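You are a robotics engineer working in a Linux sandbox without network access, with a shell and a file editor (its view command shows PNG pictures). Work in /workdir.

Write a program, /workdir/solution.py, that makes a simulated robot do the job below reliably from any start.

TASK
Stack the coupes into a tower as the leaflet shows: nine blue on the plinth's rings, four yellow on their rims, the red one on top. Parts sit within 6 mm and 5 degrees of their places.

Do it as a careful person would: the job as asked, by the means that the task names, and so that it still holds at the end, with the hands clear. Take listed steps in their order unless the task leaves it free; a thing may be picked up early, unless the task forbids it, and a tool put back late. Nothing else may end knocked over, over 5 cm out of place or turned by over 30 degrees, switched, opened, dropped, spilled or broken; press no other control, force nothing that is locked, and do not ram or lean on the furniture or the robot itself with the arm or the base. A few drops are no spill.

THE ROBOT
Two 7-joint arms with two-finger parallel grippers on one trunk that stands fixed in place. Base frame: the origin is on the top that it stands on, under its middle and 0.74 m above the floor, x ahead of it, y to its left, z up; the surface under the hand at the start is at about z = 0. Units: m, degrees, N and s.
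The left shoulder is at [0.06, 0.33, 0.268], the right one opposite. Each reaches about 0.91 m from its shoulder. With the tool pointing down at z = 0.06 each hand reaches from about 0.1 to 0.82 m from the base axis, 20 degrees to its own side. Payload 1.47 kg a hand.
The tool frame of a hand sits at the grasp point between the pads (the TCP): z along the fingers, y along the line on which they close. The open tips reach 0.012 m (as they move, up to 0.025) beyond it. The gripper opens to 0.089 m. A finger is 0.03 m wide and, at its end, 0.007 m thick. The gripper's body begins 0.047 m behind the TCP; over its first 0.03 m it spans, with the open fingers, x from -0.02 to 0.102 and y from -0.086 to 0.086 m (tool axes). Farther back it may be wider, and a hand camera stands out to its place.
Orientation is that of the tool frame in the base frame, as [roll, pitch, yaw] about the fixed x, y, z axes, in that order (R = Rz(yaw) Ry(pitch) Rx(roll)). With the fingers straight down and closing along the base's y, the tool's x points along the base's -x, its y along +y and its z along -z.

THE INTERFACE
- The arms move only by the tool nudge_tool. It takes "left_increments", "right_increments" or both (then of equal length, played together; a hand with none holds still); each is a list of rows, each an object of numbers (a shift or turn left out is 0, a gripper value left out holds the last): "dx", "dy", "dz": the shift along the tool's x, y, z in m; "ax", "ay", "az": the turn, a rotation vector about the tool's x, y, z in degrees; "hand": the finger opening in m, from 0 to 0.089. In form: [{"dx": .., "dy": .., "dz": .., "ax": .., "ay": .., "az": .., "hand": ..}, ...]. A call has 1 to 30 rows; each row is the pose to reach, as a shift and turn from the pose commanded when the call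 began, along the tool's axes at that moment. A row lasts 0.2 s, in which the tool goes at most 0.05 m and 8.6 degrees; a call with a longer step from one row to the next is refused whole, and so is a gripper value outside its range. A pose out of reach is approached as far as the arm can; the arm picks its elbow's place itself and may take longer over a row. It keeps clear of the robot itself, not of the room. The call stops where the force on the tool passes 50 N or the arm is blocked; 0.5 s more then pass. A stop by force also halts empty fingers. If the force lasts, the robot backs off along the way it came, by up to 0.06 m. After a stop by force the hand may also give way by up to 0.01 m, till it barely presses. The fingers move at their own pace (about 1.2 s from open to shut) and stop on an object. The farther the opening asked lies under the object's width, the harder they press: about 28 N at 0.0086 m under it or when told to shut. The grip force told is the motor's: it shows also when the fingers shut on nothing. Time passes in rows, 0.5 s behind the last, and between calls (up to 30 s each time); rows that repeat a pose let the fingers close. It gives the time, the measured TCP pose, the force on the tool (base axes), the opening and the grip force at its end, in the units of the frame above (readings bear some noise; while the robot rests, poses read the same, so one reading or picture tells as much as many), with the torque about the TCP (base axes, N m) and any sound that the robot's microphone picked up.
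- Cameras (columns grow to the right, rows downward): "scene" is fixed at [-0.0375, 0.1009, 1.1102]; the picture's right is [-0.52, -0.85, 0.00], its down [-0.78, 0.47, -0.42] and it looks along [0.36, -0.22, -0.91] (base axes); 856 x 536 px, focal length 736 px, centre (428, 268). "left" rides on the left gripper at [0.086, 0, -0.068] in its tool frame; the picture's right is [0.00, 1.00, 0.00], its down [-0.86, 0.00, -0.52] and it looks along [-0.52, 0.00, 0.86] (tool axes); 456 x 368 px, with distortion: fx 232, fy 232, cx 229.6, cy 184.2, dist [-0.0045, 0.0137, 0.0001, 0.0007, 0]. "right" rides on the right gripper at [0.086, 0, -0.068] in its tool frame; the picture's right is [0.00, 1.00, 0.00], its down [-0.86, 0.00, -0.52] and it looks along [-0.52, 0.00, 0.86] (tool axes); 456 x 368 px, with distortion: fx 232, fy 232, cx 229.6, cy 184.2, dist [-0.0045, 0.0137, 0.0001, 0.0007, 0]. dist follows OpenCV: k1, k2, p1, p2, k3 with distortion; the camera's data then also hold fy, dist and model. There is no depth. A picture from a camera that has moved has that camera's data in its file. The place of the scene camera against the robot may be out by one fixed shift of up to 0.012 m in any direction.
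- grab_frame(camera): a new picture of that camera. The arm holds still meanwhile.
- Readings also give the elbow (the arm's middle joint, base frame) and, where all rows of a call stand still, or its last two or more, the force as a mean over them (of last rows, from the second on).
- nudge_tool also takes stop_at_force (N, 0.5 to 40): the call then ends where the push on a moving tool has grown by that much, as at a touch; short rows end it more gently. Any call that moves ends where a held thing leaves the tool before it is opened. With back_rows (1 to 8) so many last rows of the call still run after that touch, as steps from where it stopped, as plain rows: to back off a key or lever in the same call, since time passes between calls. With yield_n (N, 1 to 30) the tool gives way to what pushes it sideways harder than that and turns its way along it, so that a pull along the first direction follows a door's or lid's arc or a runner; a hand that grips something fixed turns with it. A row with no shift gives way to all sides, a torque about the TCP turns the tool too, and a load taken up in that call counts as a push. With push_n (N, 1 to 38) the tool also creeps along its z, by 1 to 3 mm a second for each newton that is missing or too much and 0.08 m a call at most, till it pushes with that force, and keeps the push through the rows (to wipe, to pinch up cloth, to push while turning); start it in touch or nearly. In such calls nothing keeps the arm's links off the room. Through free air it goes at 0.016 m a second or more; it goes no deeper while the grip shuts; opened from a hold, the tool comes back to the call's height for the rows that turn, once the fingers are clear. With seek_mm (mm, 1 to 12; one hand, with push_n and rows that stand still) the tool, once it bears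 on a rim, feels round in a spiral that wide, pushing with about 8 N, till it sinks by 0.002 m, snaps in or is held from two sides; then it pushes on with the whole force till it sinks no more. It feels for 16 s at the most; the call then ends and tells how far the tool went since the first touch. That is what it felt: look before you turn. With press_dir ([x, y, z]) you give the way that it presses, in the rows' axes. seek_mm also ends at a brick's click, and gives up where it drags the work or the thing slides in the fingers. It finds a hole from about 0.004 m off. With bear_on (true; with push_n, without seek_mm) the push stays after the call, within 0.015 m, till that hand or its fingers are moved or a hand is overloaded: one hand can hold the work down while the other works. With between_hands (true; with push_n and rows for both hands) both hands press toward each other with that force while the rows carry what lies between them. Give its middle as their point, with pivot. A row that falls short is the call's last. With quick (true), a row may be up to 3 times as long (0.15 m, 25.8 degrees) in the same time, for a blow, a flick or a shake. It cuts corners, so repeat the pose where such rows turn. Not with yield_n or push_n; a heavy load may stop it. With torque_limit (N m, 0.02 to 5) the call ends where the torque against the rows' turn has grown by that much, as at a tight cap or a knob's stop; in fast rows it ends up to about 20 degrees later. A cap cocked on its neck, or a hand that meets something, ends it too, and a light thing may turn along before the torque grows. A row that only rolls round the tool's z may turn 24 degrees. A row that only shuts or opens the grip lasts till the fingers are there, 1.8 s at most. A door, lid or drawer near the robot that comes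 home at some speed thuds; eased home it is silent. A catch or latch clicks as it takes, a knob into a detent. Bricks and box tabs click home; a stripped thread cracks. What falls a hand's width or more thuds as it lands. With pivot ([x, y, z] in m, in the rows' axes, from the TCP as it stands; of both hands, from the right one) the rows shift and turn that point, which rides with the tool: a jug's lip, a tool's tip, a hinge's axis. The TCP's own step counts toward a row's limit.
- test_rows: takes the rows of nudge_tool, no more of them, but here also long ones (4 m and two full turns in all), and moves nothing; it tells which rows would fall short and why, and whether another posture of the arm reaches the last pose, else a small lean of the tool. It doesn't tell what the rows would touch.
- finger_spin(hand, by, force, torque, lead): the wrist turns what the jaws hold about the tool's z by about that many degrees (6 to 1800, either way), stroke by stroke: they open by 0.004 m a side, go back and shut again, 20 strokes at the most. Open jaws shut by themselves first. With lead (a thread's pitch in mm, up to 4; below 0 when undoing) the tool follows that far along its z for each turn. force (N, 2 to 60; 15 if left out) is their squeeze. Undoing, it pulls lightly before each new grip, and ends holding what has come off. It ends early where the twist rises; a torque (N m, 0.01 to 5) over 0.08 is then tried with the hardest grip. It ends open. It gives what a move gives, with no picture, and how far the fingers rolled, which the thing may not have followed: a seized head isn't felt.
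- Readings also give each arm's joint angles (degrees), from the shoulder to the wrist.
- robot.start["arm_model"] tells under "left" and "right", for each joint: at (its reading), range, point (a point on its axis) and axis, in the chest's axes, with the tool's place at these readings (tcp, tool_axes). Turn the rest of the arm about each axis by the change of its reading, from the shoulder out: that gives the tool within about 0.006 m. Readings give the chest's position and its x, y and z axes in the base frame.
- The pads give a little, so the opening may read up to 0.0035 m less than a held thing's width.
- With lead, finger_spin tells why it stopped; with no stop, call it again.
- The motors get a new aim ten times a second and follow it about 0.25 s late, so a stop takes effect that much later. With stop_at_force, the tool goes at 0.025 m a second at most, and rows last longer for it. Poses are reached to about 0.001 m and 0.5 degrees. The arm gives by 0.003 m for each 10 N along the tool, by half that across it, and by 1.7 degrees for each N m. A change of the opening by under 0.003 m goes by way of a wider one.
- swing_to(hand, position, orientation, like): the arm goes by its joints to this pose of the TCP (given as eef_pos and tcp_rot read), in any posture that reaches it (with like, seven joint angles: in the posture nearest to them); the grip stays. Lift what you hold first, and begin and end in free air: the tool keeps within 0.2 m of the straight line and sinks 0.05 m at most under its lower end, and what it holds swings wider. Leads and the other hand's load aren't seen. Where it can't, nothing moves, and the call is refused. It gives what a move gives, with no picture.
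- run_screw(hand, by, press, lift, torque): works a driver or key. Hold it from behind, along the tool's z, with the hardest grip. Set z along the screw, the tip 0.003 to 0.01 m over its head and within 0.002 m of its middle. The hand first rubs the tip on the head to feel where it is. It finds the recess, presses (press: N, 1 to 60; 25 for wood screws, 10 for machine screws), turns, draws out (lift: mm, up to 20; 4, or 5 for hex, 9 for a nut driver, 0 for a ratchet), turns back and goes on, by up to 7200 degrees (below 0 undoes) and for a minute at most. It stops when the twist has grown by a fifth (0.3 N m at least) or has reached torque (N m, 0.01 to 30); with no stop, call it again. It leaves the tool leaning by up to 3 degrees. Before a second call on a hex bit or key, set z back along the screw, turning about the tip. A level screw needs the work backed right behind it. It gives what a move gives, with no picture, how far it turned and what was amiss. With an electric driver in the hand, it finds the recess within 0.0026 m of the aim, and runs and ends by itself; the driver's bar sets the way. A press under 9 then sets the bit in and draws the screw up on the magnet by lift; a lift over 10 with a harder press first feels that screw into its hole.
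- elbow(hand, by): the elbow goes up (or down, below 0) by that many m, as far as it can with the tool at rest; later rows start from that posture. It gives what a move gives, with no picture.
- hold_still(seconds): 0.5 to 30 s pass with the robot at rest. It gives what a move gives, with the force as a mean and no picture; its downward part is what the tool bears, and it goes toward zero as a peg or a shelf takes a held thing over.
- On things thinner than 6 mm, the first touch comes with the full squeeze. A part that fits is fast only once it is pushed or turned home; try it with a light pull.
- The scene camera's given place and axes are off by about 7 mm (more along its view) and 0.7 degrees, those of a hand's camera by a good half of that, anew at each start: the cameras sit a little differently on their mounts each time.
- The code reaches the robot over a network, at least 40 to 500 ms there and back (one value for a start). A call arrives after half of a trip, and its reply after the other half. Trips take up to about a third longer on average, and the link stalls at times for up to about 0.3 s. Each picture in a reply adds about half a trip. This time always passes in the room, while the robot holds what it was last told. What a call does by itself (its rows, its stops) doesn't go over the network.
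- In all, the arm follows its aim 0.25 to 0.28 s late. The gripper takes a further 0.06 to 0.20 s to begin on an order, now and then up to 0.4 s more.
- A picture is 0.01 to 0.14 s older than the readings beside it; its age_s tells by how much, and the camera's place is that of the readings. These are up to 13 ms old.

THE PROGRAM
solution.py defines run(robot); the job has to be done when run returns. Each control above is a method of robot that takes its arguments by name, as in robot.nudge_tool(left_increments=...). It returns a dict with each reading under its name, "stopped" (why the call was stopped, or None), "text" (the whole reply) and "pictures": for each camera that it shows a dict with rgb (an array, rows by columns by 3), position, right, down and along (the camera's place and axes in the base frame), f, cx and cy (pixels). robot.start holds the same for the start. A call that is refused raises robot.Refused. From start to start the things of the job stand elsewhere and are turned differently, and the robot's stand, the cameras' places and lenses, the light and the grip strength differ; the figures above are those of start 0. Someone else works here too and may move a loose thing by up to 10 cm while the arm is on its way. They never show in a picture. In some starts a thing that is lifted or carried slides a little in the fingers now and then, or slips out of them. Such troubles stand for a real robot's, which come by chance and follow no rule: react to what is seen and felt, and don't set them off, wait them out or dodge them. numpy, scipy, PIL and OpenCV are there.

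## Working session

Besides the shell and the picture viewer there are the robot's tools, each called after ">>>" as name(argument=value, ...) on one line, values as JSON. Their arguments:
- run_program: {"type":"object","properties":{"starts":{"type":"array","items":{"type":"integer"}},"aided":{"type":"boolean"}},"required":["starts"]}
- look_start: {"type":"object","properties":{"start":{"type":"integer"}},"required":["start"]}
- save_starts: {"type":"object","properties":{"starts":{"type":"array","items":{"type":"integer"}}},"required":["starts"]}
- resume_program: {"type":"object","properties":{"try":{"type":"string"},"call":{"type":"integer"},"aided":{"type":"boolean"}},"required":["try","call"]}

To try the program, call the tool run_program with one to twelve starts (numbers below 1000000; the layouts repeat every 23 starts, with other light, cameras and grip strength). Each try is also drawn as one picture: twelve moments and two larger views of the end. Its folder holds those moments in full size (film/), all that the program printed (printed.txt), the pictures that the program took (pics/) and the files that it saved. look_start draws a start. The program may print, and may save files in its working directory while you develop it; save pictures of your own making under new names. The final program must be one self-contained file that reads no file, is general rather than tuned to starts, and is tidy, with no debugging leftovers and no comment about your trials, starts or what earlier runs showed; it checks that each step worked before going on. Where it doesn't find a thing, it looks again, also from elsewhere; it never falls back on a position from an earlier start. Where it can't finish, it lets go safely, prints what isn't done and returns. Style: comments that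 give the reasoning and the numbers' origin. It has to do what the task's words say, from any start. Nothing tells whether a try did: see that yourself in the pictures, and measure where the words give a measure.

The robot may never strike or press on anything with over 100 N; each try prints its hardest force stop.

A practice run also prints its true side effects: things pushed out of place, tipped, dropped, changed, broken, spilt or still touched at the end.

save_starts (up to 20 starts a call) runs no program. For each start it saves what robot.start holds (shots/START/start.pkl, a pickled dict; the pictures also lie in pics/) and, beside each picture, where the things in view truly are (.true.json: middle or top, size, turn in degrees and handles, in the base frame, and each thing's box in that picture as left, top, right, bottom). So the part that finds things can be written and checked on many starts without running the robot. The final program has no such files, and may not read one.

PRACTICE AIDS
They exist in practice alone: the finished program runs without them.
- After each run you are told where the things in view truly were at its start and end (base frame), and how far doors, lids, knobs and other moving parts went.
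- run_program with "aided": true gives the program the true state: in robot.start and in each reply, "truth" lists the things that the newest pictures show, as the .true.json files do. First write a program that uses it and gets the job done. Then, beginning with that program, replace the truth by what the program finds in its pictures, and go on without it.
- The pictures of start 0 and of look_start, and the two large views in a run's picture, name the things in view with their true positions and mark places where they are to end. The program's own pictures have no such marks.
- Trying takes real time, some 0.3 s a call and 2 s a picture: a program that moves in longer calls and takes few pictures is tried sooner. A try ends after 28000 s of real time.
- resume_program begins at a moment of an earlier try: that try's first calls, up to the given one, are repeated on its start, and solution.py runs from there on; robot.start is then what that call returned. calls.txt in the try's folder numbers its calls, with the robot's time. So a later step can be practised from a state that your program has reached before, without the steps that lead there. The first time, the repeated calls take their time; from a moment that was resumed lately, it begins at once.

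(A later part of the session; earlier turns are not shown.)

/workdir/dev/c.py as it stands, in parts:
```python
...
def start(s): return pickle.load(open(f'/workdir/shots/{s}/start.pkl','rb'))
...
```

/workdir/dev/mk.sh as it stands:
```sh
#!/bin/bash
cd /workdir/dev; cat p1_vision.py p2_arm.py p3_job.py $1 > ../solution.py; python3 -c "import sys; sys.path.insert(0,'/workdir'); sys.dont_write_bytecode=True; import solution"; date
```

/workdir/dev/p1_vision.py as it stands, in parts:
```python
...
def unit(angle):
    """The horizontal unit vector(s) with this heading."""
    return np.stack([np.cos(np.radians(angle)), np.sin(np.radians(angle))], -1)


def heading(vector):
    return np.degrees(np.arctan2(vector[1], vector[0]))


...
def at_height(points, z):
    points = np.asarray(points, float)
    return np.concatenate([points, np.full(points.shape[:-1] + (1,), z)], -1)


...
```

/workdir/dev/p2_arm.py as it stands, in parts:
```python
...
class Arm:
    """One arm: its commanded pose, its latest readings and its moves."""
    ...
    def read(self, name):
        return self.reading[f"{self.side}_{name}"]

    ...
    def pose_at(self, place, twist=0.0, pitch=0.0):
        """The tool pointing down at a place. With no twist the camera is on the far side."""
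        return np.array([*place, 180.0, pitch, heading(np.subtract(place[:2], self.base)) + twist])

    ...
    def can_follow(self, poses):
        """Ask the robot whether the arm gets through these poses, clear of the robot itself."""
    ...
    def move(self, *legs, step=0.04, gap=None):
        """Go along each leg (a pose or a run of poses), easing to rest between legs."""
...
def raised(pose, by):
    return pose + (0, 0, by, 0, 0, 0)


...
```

```bash
cd /workdir/dev; cat > kin.py <<'E'
import numpy as np
from scipy.spatial.transform import Rotation
class Chain:
    def __init__(self, start, side):
        m=start['arm_model'][side]
        chest=np.array(start['chest position'])
        self.at=np.array(m['at']); self.range=np.array(m['range'])
        self.points=np.vstack([m['point'],m['tcp']])+chest
        self.axes=np.array(m['axis']); self.axes/=np.linalg.norm(self.axes,axis=1,keepdims=True)
        self.tool=Rotation.from_matrix(np.array(m['tool_axes']).T)
    def forward(self,q):
        q=np.atleast_2d(q)
        turn=Rotation.identity(len(q)); pts=[np.tile(self.points[0],(len(q),1))]; axes=[]
        for j in range(7):
            axes.append(turn.apply(self.axes[j]))
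            turn=turn*Rotation.from_rotvec(np.radians(q[:,j]-self.at[j])[:,None]*self.axes[j])
            pts.append(pts[-1]+turn.apply(self.points[j+1]-self.points[j]))
        return np.stack(pts,1),np.stack(axes,1),turn*self.tool
    def solve(self,poses,q,free=np.ones(7),n=20):
        poses=np.atleast_2d(poses); q=np.atleast_2d(q).astype(float)
        goal=Rotation.from_euler('xyz',poses[:,3:],degrees=True)
        for _ in range(n):
            p,a,R=self.forward(q)
            e=np.hstack([poses[:,:3]-p[:,7],0.3*(goal*R.inv()).as_rotvec()])
            J=np.concatenate([np.cross(a,p[:,7:]-p[:,:7]),0.3*a],2).transpose(0,2,1)*free
            d=np.degrees((J.transpose(0,2,1)@np.linalg.solve(J@J.transpose(0,2,1)+1e-5*np.eye(6),e[...,None]))[...,0])
            q=q+d/np.maximum(np.abs(d).max(1,keepdims=True)/20,1)
        return q,np.linalg.norm(e,axis=1),p
E
cat > t5.py <<'E'
from c import *; from kin import *
np.set_printoptions(precision=2,suppress=True,linewidth=200)
s=start(4)
for side in ('left','right'):
    ch=Chain(s,side); p,a,R=ch.forward([0,0,0,110,0,110,0]); print(p[0],a[0],R.as_euler('xyz',degrees=True))
ch=Chain(s,'left')
for r in (0.10,0.125,0.15,0.18,0.22,0.26,0.3,0.4):
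  print('r',r)
  for tw in (0,45,90,135,165):
    out=[]
    for pitch in (-45,-30,-15,0,15,30,45):
        pose=[0.06+r,0.33,0.072,180,pitch,tw]
        q,e,p=ch.solve(pose,[0,0,0,140,0,40,tw],free=np.array([1,1,0,1,1,1,1.]),n=40)
        m=np.minimum(q-ch.range[:,0],ch.range[:,1]-q)[0]
        out.append('%3d: J2%4.0f J4%4.0f J6%4.0f m%3.0f%s'%(pitch,q[0,1],q[0,3],q[0,5],m.min(),'!' if e[0]>1e-3 else ' '))
    print(' tw%4d'%tw,' | '.join(out))
E
python3 t5.py
```

```text
[[0.06 0.33 0.27]
 [0.06 0.33 0.27]
 [0.06 0.33 0.56]
 [0.11 0.33 0.56]
 [0.46 0.33 0.52]
 [0.46 0.33 0.52]
 [0.46 0.33 0.39]
 [0.36 0.33 0.28]] [[ 0.    0.   -1.  ]
 [ 0.    1.    0.  ]
 [-0.   -0.   -1.  ]
 [-0.    1.   -0.  ]
 [-0.94 -0.    0.34]
 [-0.    1.   -0.  ]
 [ 0.64  0.    0.77]] [[179.99  39.99   0.  ]]
[[ 0.06 -0.33  0.27]
 [ 0.06 -0.33  0.27]
 [ 0.06 -0.33  0.56]
 [ 0.11 -0.33  0.56]
 [ 0.46 -0.33  0.52]
 [ 0.46 -0.33  0.52]
 [ 0.46 -0.33  0.39]
 [ 0.36 -0.33  0.28]] [[ 0.    0.    1.  ]
 [-0.    1.    0.  ]
 [ 0.    0.    1.  ]
 [-0.    1.    0.  ]
 [ 0.94  0.   -0.34]
 [-0.    1.   -0.  ]
 [-0.64 -0.   -0.77]] [[179.99  40.    -0.01]]
r 0.1
 tw   0 -45: J2 -32 J4 228 J6 -60 m-47  | -30: J2   8 J4 215 J6 -73 m-34! | -15: J2-234 J4 203 J6 196 m-118! |   0: J2-146 J4 200 J6 126 m-30  |  15: J2 -65 J4 186 J6  74 m -5  |  30: J2 -34 J4 175 J6  69 m  6  |  45: J2 -12 J4 164 J6  73 m 17 
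 tw  45 -45: J2 -76 J4 195 J6 101 m-14  | -30: J2-147 J4 200 J6 149 m-31! | -15: J2-179 J4 189 J6 187 m-63  |   0: J2-146 J4 200 J6 126 m-30  |  15: J2 -73 J4 188 J6  78 m -7  |  30: J2 -39 J4 178 J6  70 m  3  |  45: J2 -16 J4 168 J6  72 m 13 
 tw  90 -45: J2 -30 J4 178 J6  73 m  3  | -30: J2 -62 J4 187 J6  79 m -6  | -15: J2-108 J4 195 J6 101 m-14  |   0: J2-146 J4 200 J6 126 m-30  |  15: J2-108 J4 195 J6 101 m-14  |  30: J2 -62 J4 187 J6  79 m -6  |  45: J2 -30 J4 178 J6  73 m  3 
 tw 135 -45: J2 -16 J4 168 J6  72 m  3  | -30: J2 -39 J4 178 J6  70 m  3  | -15: J2 -73 J4 188 J6  78 m -7  |   0: J2-146 J4 200 J6 126 m-30  |  15: J2-179 J4 189 J6 187 m-63  |  30: J2-147 J4 200 J6 149 m-31! |  45: J2 -76 J4 195 J6 101 m-14 
 tw 165 -45: J2 -12 J4 164 J6  73 m -2  | -30: J2 -34 J4 175 J6  69 m -0  | -15: J2 -66 J4 186 J6  75 m -5  |   0: J2-146 J4 200 J6 126 m-30  |  15: J2-180 J4 196 J6 165 m-64! |  30: J2 -72 J4 205 J6  27 m-24! |  45: J2-213 J4 195 J6-142 m-97!
r 0.125
 tw   0 -45: J2 -32 J4 224 J6 -56 m-43  | -30: J2  21 J4 210 J6 -81 m-29  | -15: J2-193 J4 203 J6 156 m-77! |   0: J2-101 J4 195 J6  87 m-14  |  15: J2 -51 J4 182 J6  65 m -1  |  30: J2 -26 J4 170 J6  66 m 11  |  45: J2  -7 J4 159 J6  73 m 22 
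 tw  45 -45: J2 -83 J4 197 J6 101 m-16  | -30: J2-153 J4 203 J6 144 m-37! | -15: J2-152 J4 201 J6 128 m-36! |   0: J2-101 J4 195 J6  87 m-14  |  15: J2 -58 J4 184 J6  67 m -3  |  30: J2 -32 J4 174 J6  66 m  7  |  45: J2 -11 J4 163 J6  72 m 18 
 tw  90 -45: J2 -26 J4 176 J6  70 m  5  | -30: J2 -52 J4 184 J6  70 m -3  | -15: J2 -83 J4 192 J6  78 m-11  |   0: J2-101 J4 195 J6  87 m-14  |  15: J2 -83 J4 192 J6  78 m-11  |  30: J2 -52 J4 184 J6  70 m -3  |  45: J2 -26 J4 176 J6  70 m  5 
 tw 135 -45: J2 -11 J4 163 J6  72 m  5  | -30: J2 -32 J4 174 J6  66 m  7  | -15: J2 -58 J4 184 J6  67 m -3  |   0: J2-101 J4 195 J6  87 m-14  |  15: J2-152 J4 201 J6 128 m-36! |  30: J2-153 J4 203 J6 144 m-37! |  45: J2 -83 J4 197 J6 101 m-16 
 tw 165 -45: J2  -8 J4 159 J6  73 m -2  | -30: J2 -27 J4 170 J6  66 m  0  | -15: J2 -52 J4 182 J6  65 m -1  |   0: J2-101 J4 195 J6  87 m-14  |  15: J2-186 J4 198 J6 164 m-70! |  30: J2 -38 J4 190 J6  -7 m -9! |  45: J2-183 J4 203 J6-119 m-67!
r 0.15
 tw   0 -45: J2 -33 J4 220 J6 -51 m-39  | -30: J2  36 J4 205 J6 -91 m-24! | -15: J2-151 J4 203 J6 114 m-35! |   0: J2 -75 J4 190 J6  65 m -9  |  15: J2 -41 J4 177 J6  59 m  4  |  30: J2 -20 J4 165 J6  65 m 16  |  45: J2  -3 J4 154 J6  74 m 27 
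 tw  45 -45: J2 -83 J4 198 J6  93 m-17  | -30: J2-112 J4 200 J6  99 m-19! | -15: J2-147 J4 204 J6 118 m-31! |   0: J2 -75 J4 190 J6  65 m -9  |  15: J2 -46 J4 180 J6  59 m  1  |  30: J2 -25 J4 169 J6  64 m 12  |  45: J2  -7 J4 159 J6  72 m 22 
 tw  90 -45: J2 -21 J4 173 J6  68 m  8  | -30: J2 -43 J4 181 J6  63 m  0  | -15: J2 -64 J4 188 J6  63 m -7  |   0: J2 -75 J4 190 J6  65 m -9  |  15: J2 -64 J4 188 J6  63 m -7  |  30: J2 -43 J4 181 J6  63 m  0  |  45: J2 -21 J4 173 J6  68 m  8 
 tw 135 -45: J2  -7 J4 159 J6  72 m  6  | -30: J2 -25 J4 169 J6  64 m 12  | -15: J2 -46 J4 180 J6  59 m  1  |   0: J2 -75 J4 190 J6  65 m -9  |  15: J2-147 J4 204 J6 118 m-31! |  30: J2-112 J4 200 J6  99 m-19! |  45: J2 -83 J4 198 J6  93 m-17 
 tw 165 -45: J2  -3 J4 155 J6  73 m -1  | -30: J2 -21 J4 166 J6  65 m  1  | -15: J2 -42 J4 178 J6  59 m  3  |   0: J2 -75 J4 190 J6  65 m -9  |  15: J2-152 J4 203 J6 116 m-36! |  30: J2 -71 J4 203 J6  27 m-22! |  45: J2-143 J4 201 J6 -78 m-27!
r 0.18
 tw   0 -45: J2 -37 J4 216 J6 -43 m-35  | -30: J2   6 J4 202 J6 -61 m-21! | -15: J2-112 J4 200 J6  77 m-19! |   0: J2 -54 J4 185 J6  50 m -4  |  15: J2 -31 J4 172 J6  54 m  9  |  30: J2 -14 J4 160 J6  64 m 21  |  45: J2   2 J4 148 J6  75 m 33 
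 tw  45 -45: J2 -66 J4 195 J6  71 m-14  | -30: J2-111 J4 202 J6  88 m-21  | -15: J2 -78 J4 194 J6  58 m-13  |   0: J2 -54 J4 185 J6  50 m -4  |  15: J2 -35 J4 175 J6  53 m  6  |  30: J2 -18 J4 164 J6  62 m 17  |  45: J2  -2 J4 154 J6  72 m 27 
 tw  90 -45: J2 -16 J4 169 J6  65 m 12  | -30: J2 -34 J4 176 J6  57 m  5  | -15: J2 -48 J4 182 J6  51 m -1  |   0: J2 -54 J4 185 J6  50 m -4  |  15: J2 -48 J4 182 J6  51 m -1  |  30: J2 -34 J4 176 J6  57 m  5  |  45: J2 -16 J4 169 J6  65 m 12 
 tw 135 -45: J2  -2 J4 154 J6  72 m  7  | -30: J2 -18 J4 164 J6  62 m 13  | -15: J2 -35 J4 175 J6  53 m  6  |   0: J2 -54 J4 185 J6  50 m -4  |  15: J2 -78 J4 194 J6  58 m-13  |  30: J2-111 J4 202 J6  88 m-21  |  45: J2 -66 J4 195 J6  71 m-14 
 tw 165 -45: J2   2 J4 149 J6  74 m -1  | -30: J2 -14 J4 160 J6  64 m  1  | -15: J2 -32 J4 172 J6  54 m  4  |   0: J2 -54 J4 185 J6  50 m -4  |  15: J2-123 J4 202 J6  87 m-21! |  30: J2 -70 J4 202 J6  24 m-21! |  45: J2-134 J4 203 J6 -70 m-22!
r 0.22
 tw   0 -45: J2 -54 J4 212 J6 -24 m-31  | -30: J2 -72 J4 204 J6  18 m-23! | -15: J2 -58 J4 191 J6  32 m-10  |   0: J2 -37 J4 177 J6  39 m  4  |  15: J2 -21 J4 165 J6  51 m 16  |  30: J2  -6 J4 152 J6  64 m 29  |  45: J2   8 J4 140 J6  77 m 41 
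 tw  45 -45: J2 -42 J4 187 J6  49 m -6  | -30: J2 -52 J4 189 J6  38 m -8  | -15: J2 -48 J4 185 J6  35 m -4  |   0: J2 -37 J4 177 J6  39 m  4  |  15: J2 -24 J4 167 J6  49 m 14  |  30: J2 -10 J4 157 J6  61 m 24  |  45: J2   4 J4 146 J6  73 m 35 
 tw  90 -45: J2 -10 J4 163 J6  63 m 18  | -30: J2 -23 J4 170 J6  52 m 11  | -15: J2 -33 J4 175 J6  43 m  6  |   0: J2 -37 J4 177 J6  39 m  4  |  15: J2 -33 J4 175 J6  43 m  6  |  30: J2 -23 J4 170 J6  52 m 11  |  45: J2 -10 J4 163 J6  63 m 18 
 tw 135 -45: J2   4 J4 146 J6  73 m  8  | -30: J2 -10 J4 157 J6  61 m 14  | -15: J2 -24 J4 167 J6  49 m 14  |   0: J2 -37 J4 177 J6  39 m  4  |  15: J2 -48 J4 185 J6  35 m -4  |  30: J2 -52 J4 189 J6  38 m -8  |  45: J2 -42 J4 187 J6  49 m -6 
 tw 165 -45: J2   8 J4 141 J6  76 m -0  | -30: J2  -6 J4 153 J6  64 m  1  | -15: J2 -21 J4 165 J6  51 m  4  |   0: J2 -37 J4 177 J6  39 m  4  |  15: J2 -57 J4 190 J6  32 m -9  |  30: J2 -64 J4 200 J6  17 m-19! |  45: J2 -66 J4 196 J6  -8 m-15 
r 0.26
 tw   0 -45: J2  22 J4 192 J6 -79 m-11  | -30: J2 -36 J4 194 J6  -8 m-13  | -15: J2 -36 J4 183 J6  18 m -2  |   0: J2 -25 J4 170 J6  35 m 11  |  15: J2 -12 J4 157 J6  50 m 24  |  30: J2   1 J4 144 J6  65 m 37  |  45: J2  14 J4 131 J6  79 m 50 
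 tw  45 -45: J2 -27 J4 179 J6  42 m  2  | -30: J2 -32 J4 180 J6  28 m  1  | -15: J2 -31 J4 177 J6  26 m  4  |   0: J2 -25 J4 170 J6  35 m 11  |  15: J2 -15 J4 160 J6  47 m 21  |  30: J2  -3 J4 149 J6  61 m 32  |  45: J2  10 J4 139 J6  74 m 42 
 tw  90 -45: J2  -4 J4 157 J6  62 m 22  | -30: J2 -15 J4 163 J6  50 m 18  | -15: J2 -22 J4 168 J6  39 m 13  |   0: J2 -25 J4 170 J6  35 m 11  |  15: J2 -22 J4 168 J6  39 m 13  |  30: J2 -15 J4 163 J6  50 m 18  |  45: J2  -4 J4 157 J6  62 m 24 
 tw 135 -45: J2  10 J4 138 J6  74 m 10  | -30: J2  -3 J4 149 J6  61 m 15  | -15: J2 -15 J4 160 J6  47 m 21  |   0: J2 -25 J4 170 J6  35 m 11  |  15: J2 -31 J4 177 J6  26 m  4  |  30: J2 -32 J4 180 J6  28 m  1  |  45: J2 -27 J4 179 J6  42 m  2 
 tw 165 -45: J2  14 J4 132 J6  79 m  0  | -30: J2   1 J4 145 J6  64 m  2  | -15: J2 -12 J4 157 J6  50 m  5  |   0: J2 -25 J4 170 J6  35 m 10  |  15: J2 -35 J4 182 J6  19 m -1  |  30: J2 -31 J4 180 J6  -2 m  1  |  45: J2 -35 J4 182 J6  15 m -1 
r 0.3
 tw   0 -45: J2  14 J4 187 J6 -66 m -6  | -30: J2 -19 J4 185 J6 -16 m -4  | -15: J2 -23 J4 175 J6  13 m  6  |   0: J2 -15 J4 163 J6  33 m 18  |  15: J2  -5 J4 149 J6  50 m 32  |  30: J2   7 J4 136 J6  67 m 45  |  45: J2  20 J4 122 J6  83 m 59 
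 tw  45 -45: J2 -17 J4 171 J6  40 m 10  | -30: J2 -20 J4 171 J6  25 m 10  | -15: J2 -20 J4 170 J6  23 m 11  |   0: J2 -15 J4 163 J6  33 m 18  |  15: J2  -7 J4 152 J6  47 m 29  |  30: J2   4 J4 141 J6  62 m 40  |  45: J2  15 J4 130 J6  76 m 51 
 tw  90 -45: J2   2 J4 150 J6  61 m 24  | -30: J2  -7 J4 156 J6  48 m 25  | -15: J2 -13 J4 160 J6  37 m 21  |   0: J2 -15 J4 163 J6  33 m 18  |  15: J2 -13 J4 160 J6  37 m 21  |  30: J2  -7 J4 156 J6  48 m 25  |  45: J2   2 J4 150 J6  61 m 31 
 tw 135 -45: J2  15 J4 130 J6  76 m 12  | -30: J2   4 J4 141 J6  62 m 16  | -15: J2  -7 J4 152 J6  47 m 25  |   0: J2 -15 J4 163 J6  33 m 18  |  15: J2 -20 J4 170 J6  23 m 11  |  30: J2 -20 J4 171 J6  25 m 10  |  45: J2 -17 J4 171 J6  40 m 10 
 tw 165 -45: J2  20 J4 123 J6  82 m  1  | -30: J2   7 J4 136 J6  66 m  2  | -15: J2  -5 J4 150 J6  50 m  5  |   0: J2 -15 J4 163 J6  33 m 10  |  15: J2 -22 J4 174 J6  14 m  7  |  30: J2 -18 J4 169 J6   2 m 12  |  45: J2 -22 J4 173 J6  19 m  8 
r 0.4
 tw   0 -45: J2  14 J4 171 J6 -49 m 10  | -30: J2  -0 J4 166 J6 -16 m 15  | -15: J2  -2 J4 156 J6  11 m 25  |   0: J2   3 J4 143 J6  34 m 38  |  15: J2  12 J4 128 J6  55 m 53  |  30: J2  23 J4 113 J6  74 m 68  |  45: J2  36 J4  96 J6  93 m 82 
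 tw  45 -45: J2   1 J4 153 J6  37 m 28  | -30: J2  -1 J4 152 J6  24 m 29  | -15: J2  -1 J4 150 J6  22 m 31  |   0: J2   3 J4 143 J6  34 m 38  |  15: J2  10 J4 132 J6  50 m 49  |  30: J2  19 J4 120 J6  67 m 61  |  45: J2  30 J4 108 J6  83 m 73 
 tw  90 -45: J2  15 J4 132 J6  62 m 30  | -30: J2   9 J4 137 J6  49 m 42  | -15: J2   4 J4 141 J6  39 m 40  |   0: J2   3 J4 143 J6  34 m 38  |  15: J2   4 J4 141 J6  39 m 40  |  30: J2   9 J4 137 J6  49 m 44  |  45: J2  15 J4 132 J6  62 m 49 
 tw 135 -45: J2  30 J4 107 J6  83 m 16  | -30: J2  19 J4 120 J6  67 m 20  | -15: J2  10 J4 132 J6  50 m 26  |   0: J2   3 J4 143 J6  34 m 38  |  15: J2  -1 J4 150 J6  22 m 31  |  30: J2  -1 J4 152 J6  24 m 29  |  45: J2   1 J4 153 J6  37 m 28 
 tw 165 -45: J2  35 J4  98 J6  92 m  3  | -30: J2  23 J4 114 J6  73 m  3  | -15: J2  12 J4 129 J6  54 m  5  |   0: J2   3 J4 143 J6  34 m 10  |  15: J2  -2 J4 155 J6  13 m 25  |  30: J2   0 J4 151 J6   3 m 30  |  45: J2  -2 J4 154 J6  19 m 27 
```

```bash
cd /workdir/dev; cat > rec.py <<'E'


class Recorder:
    def __init__(self, robot):
        self._robot, self.start, self.Refused, self.log = robot, robot.start, robot.Refused, [("start", {}, robot.start)]

    def __getattr__(self, name):
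        def call(**kwargs):
            try:
                reply = getattr(self._robot, name)(**kwargs)
            except self.Refused as refusal:
                self.log.append((name, kwargs, {"refused": str(refusal)}))
                raise
            self.log.append((name, kwargs, reply))
            return reply
        return call

    def save(self):
        import pickle
        def slim(reply):
            reply = dict(reply)
            if reply.get("pictures"):
                reply["pictures"] = {c: {k: v for k, v in p.items() if k != "rgb"} for c, p in reply["pictures"].items()}
            return reply
        pickle.dump([(n, k, slim(r)) for n, k, r in self.log], open("log.pkl", "wb"))
E
cat rec.py kin.py > exp1.py; cat >> exp1.py <<'E'

def run(robot):
    robot = Recorder(robot)
    try:
        experiment(robot)
    finally:
        robot.save()

def experiment(robot):
    L, R = Arm(robot, "left"), Arm(robot, "right")
    ch = {s: Chain(robot.start, s) for s in ("left", "right")}
    def show(tag, arm):
        print(tag, arm.reading["t"], arm.read("eef_pos"), arm.read("joint angles"), arm.read("elbow"), arm.reading["stopped"])
    def polar(arm, r, az, z, tw=0, pitch=0):
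        return arm.pose_at(at_height(arm.base + r * unit(az), z), tw, pitch)
    def arc(arm, goal):
        a, b = arm.pose, goal
        pa = [np.linalg.norm(p[:2] - arm.base) for p in (a, b)]; az = [heading(p[:2] - arm.base) for p in (a, b)]
        out = []
        for s in np.linspace(0, 1, 12):
            p = a + s * (b - a); p[:2] = arm.base + (pa[0] + s * (pa[1] - pa[0])) * unit(az[0] + s * (az[1] - az[0])); out.append(p)
        return np.array(out)
    for arm in (R, L):
        arm.move(arc(arm, polar(arm, 0.33, 0, 0.33)), step=0.048); show("front", arm)
        arm.reading = robot.elbow(hand=arm.side, by=0.2); show("elbow", arm); print(arm.reading["text"])
    # own arm near its base
    for az in (0, -80):
        for r in (0.10, 0.125, 0.16):
            for tw, pitch in ((0, 30), (0, 45), (45, 30), (-45, 45), (90, 45), (90, -45), (-90, -45), (130, -30), (-130, -30), (130, -45), (-130, -45), (115, -45)):
                legs = np.vstack([arc(L, polar(L, 0.33, az * 0.5, 0.22, tw, pitch)), polar(L, r + 0.08, az * 0.8, 0.2, tw, pitch), polar(L, r, az, 0.17, tw, pitch), polar(L, r, az, 0.072, tw, pitch)])
                ok = L.can_follow(legs)
                print("own", az, r, tw, pitch, ok, "" if ok else robot.log[-1][2].get("text", robot.log[-1][2])[-330:].replace("\n", " | "))
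    # the other arm near the left base
    L.move(arc(L, polar(L, 0.33, 30, 0.40)), step=0.048); show("park", L)
    for az in (-90, -45, 0):
        for r in (0.10, 0.125, 0.16):
            for tw, pitch in ((0, 0), (-90, 0), (90, 0), (-130, 0), (0, -20), (-90, 20), (-90, -20)):
                p = L.base + r * unit(az)
                g = R.pose_at(at_height(p, 0.072), tw, pitch)
                mid = R.pose_at((0.28, 0.0, 0.22), tw, pitch)
                legs = np.vstack([arc(R, mid), raised(g, 0.1), g])
                ok = R.can_follow(legs)
                print("other", az, r, tw, pitch, ok, "" if ok else robot.log[-1][2].get("text", robot.log[-1][2])[-330:].replace("\n", " | "))
    # near the pole
    for p in ((0.01, 0.11), (0.04, 0.11), (0.10, 0.03), (0.11, 0.0)):
        for tw, pitch in ((0, 0), (0, 15), (60, 0), (90, 0), (-90, 0), (120, 0), (60, 20), (90, 20), (90, -20), (120, -20), (120, -40)):
            g = L.pose_at(at_height(p, 0.072), tw, pitch)
            mid = L.pose_at((0.25, 0.1, 0.22), tw, pitch)
            legs = np.vstack([arc(L, mid), raised(g, 0.1), g])
            ok = L.can_follow(legs)
            print("pole", p, tw, pitch, ok, "" if ok else robot.log[-1][2].get("text", robot.log[-1][2])[-330:].replace("\n", " | "))
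    # real moves: posture drift
    for r, az, z, tw, pitch in ((0.3, -60, 0.22, 0, 0), (0.3, -60, 0.22, 120, 0), (0.24, 10, 0.22, -60, 0), (0.35, -70, 0.2, 0, 0), (0.3, 0, 0.24, 0, 40), (0.12, 0, 0.24, 0, 40), (0.3, 0, 0.24, 0, 40),
                                (0.3, -20, 0.24, 125, -40), (0.125, -20, 0.22, 125, -40), (0.33, -20, 0.24, 125, -40), (0.33, -20, 0.24, 0, 0), (0.23, -80, 0.2, 0, 0)):
        try:
            L.move(arc(L, polar(L, r, az, z, tw, pitch)), step=0.048)
        except Trouble as t:
            print(t)
        show("go %s" % ((r, az, z, tw, pitch),), L)
    L.reading = robot.elbow(hand="left", by=0.2); show("elbow", L)
    goal = polar(L, 0.35, -20, 0.25)
    q = ch["left"].solve(goal, [20, 0, 0, 140, 0, 40, 0], free=np.array([1, 1, 0, 1, 1, 1, 1.]))[0][0]
    L.reading = robot.swing_to(hand="left", position=goal[:3].tolist(), orientation=goal[3:].tolist(), like=q.tolist()); L.pose = goal; show("swing %s" % q.round(1), L); print(L.reading["text"])
    q[0] += 30; q[2] -= 30
    q = ch["left"].solve(goal, q, free=np.array([1, 1, 0, 1, 1, 1, 1.]))[0][0]
    L.reading = robot.swing_to(hand="left", position=goal[:3].tolist(), orientation=goal[3:].tolist(), like=q.tolist()); show("swing in place %s" % q.round(1), L)
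    L.move(L.pose + (0.001, 0, 0, 0, 0, 0)); show("after", L)
E
./mk.sh exp1.py
```

```text
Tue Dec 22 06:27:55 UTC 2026
```

>>> run_program(starts=[4], aided=true)

```text
start 4: the program ran to its end; ended at 83 s after 200 calls; force stops 0; side effects: none; picture: runs/010_start4/film.png
truly, at the start (base frame, m): slate plinth middle [0.246, -0.003, 0.006], turned -84.0 degrees; blue coupe middle [0.309, 0.293, 0.039], turned -24.0 degrees; blue coupe middle [0.286, -0.205, 0.039], turned 10.0 degrees; blue coupe middle [0.428, -0.18, 0.039], turned 9.0 degrees; blue coupe middle [0.428, 0.427, 0.039], turned 138.0 degrees; blue coupe middle [0.439, -0.27, 0.039], turned -177.0 degrees; blue coupe middle [0.399, 0.293, 0.039], turned 88.0 degrees; blue coupe middle [0.324, -0.361, 0.039], turned 91.0 degrees; blue coupe middle [0.108, 0.168, 0.039], turned -42.0 degrees; blue coupe middle [0.472, -0.397, 0.039], turned 74.0 degrees; yellow coupe middle [0.241, 0.401, 0.039], turned 143.0 degrees; yellow coupe middle [0.181, -0.286, 0.039], turned 116.0 degrees; yellow coupe middle [0.183, 0.301, 0.039], turned 67.0 degrees; yellow coupe middle [0.435, -0.065, 0.039], turned 103.0 degrees; red coupe middle [0.2, 0.212, 0.039], turned -71.0 degrees; leaflet middle [0.614, -0.018, 0.133], turned -89.0 degrees
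truly, at the end (base frame, m): slate plinth middle [0.246, -0.003, 0.006], turned -84.0 degrees; blue coupe middle [0.309, 0.293, 0.039], turned -24.0 degrees; blue coupe middle [0.286, -0.205, 0.039], turned 10.0 degrees; blue coupe middle [0.428, -0.18, 0.039], turned 9.0 degrees; blue coupe middle [0.428, 0.427, 0.039], turned 138.0 degrees; blue coupe middle [0.439, -0.27, 0.039], turned -177.0 degrees; blue coupe middle [0.399, 0.293, 0.039], turned 88.0 degrees; blue coupe middle [0.324, -0.361, 0.039], turned 91.0 degrees; blue coupe middle [0.108, 0.168, 0.039], turned -42.0 degrees; blue coupe middle [0.472, -0.397, 0.039], turned 74.0 degrees; yellow coupe middle [0.241, 0.401, 0.039], turned 143.0 degrees; yellow coupe middle [0.181, -0.286, 0.039], turned 116.0 degrees; yellow coupe middle [0.183, 0.301, 0.039], turned 67.0 degrees; yellow coupe middle [0.435, -0.065, 0.039], turned 103.0 degrees; red coupe middle [0.2, 0.212, 0.039], turned -71.0 degrees; leaflet middle [0.614, -0.018, 0.133], turned -89.0 degrees
 [-0.1267, 0.4213, 0.4784] None
go (0.35, -70, 0.2, 0, 0) 53.5 [0.1786, -0.0012, 0.2008] [55.6, -21.9, 13.8, 142.7, 5.8, 58.6, -4.6] [0.0147, 0.3702, 0.5573] None
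go (0.3, 0, 0.24, 0, 40) 57.2 [0.362, 0.3308, 0.2401] [18.0, 1.5, -18.3, 114.7, 0.3, 103.7, -0.5] [0.1206, 0.329, 0.5604] None
go (0.12, 0, 0.24, 0, 40) 59.0 [0.1783, 0.3293, 0.2395] [18.5, -36.9, -15.6, 147.9, -3.5, 107.8, 9.4] [-0.0617, 0.3862, 0.5339] None
go (0.3, 0, 0.24, 0, 40) 60.9 [0.3612, 0.3302, 0.2389] [19.4, 1.8, -19.6, 114.7, 0.3, 103.8, -0.6] [0.1202, 0.3243, 0.5597] None
go (0.3, -20, 0.24, 125, -40) 66.3 [0.3418, 0.2279, 0.2403] [-2.8, -10.9, 39.0, 127.1, -18.1, 92.9, 143.1] [0.0455, 0.2919, 0.5617] None
go (0.125, -20, 0.22, 125, -40) 68.2 [0.177, 0.287, 0.2201] [14.2, -49.7, 32.5, 156.1, -2.8, 99.0, 135.2] [-0.1398, 0.3499, 0.4899] None
go (0.33, -20, 0.24, 125, -40) 70.2 [0.3716, 0.2182, 0.2389] [-4.8, -3.6, 41.1, 121.1, -21.7, 94.0, 145.4] [0.0824, 0.301, 0.5636] None
go (0.33, -20, 0.24, 0, 0) 75.2 [0.3704, 0.2166, 0.2407] [32.2, -28.5, -10.4, 141.2, -5.7, 66.9, 5.3] [-0.0139, 0.3879, 0.5508] None
go (0.23, -80, 0.2, 0, 0) 77.7 [0.1003, 0.1039, 0.1996] [67.6, -51.7, 10.8, 161.1, 8.9, 70.4, -8.7] [-0.0232, 0.5103, 0.4901] None
elbow 78.6 [0.1003, 0.1034, 0.2] [67.5, -51.6, 10.9, 161.1, 8.9, 70.3, -8.7] [-0.0232, 0.5103, 0.4901] None
swing [ 20.  -24.2   0.  136.8  -0.   67.4   0. ] 80.4 [0.3892, 0.2112, 0.2504] [20.8, -24.2, -0.9, 136.7, -0.3, 67.5, 0.3] [-0.0072, 0.3561, 0.5582] None
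t: 80.4
left_eef_pos: [0.3892, 0.2112, 0.2504]
left_tcp_rot: [179.9, 0.0, -19.9]
left_wrist_force: [1.0, 0.3, -0.4]
left_wrist_torque: [-0.01, -0.03, -0.06]
left_finger_gap: 0.0888
left_grip_force: 0.0
left_joint angles: [20.8, -24.2, -0.9, 136.7, -0.3, 67.5, 0.3]
left_elbow: [-0.0072, 0.3561, 0.5582]
right_eef_pos: [0.3895, -0.3305, 0.3311]
right_tcp_rot: [-179.8, -0.2, 0.1]
right_wrist_force: [0.6, 1.3, 0.3]
right_wrist_torque: [0.0, -0.01, 0.01]
right_finger_gap: 0.089
right_grip_force: 0.0
right_joint angles: [14.0, -30.0, -10.8, 127.4, -5.2, 81.9, 5.2]
right_elbow: [-0.0361, -0.3636, 0.5476]
chest position: [0.0003, -0.0, 0.268]
chest axes: [[1.0, 0.0, 0.0], [0.0, 1.0, 0.0], [0.0, 0.0, 1.0]]
head pan, tilt: [3.4, 62.5]
swing in place [ 55.  -28.4 -30.  136.4 -14.7  69.4  13.3] 81.9 [0.3889, 0.2105, 0.2503] [52.2, -27.8, -27.7, 136.5, -13.5, 69.0, 12.3] [0.0242, 0.4214, 0.55] None
after 82.9 [0.3897, 0.2104, 0.2504] [52.1, -27.6, -27.7, 136.3, -13.4, 68.9, 12.1] [0.0217, 0.4168, 0.5518] None
```

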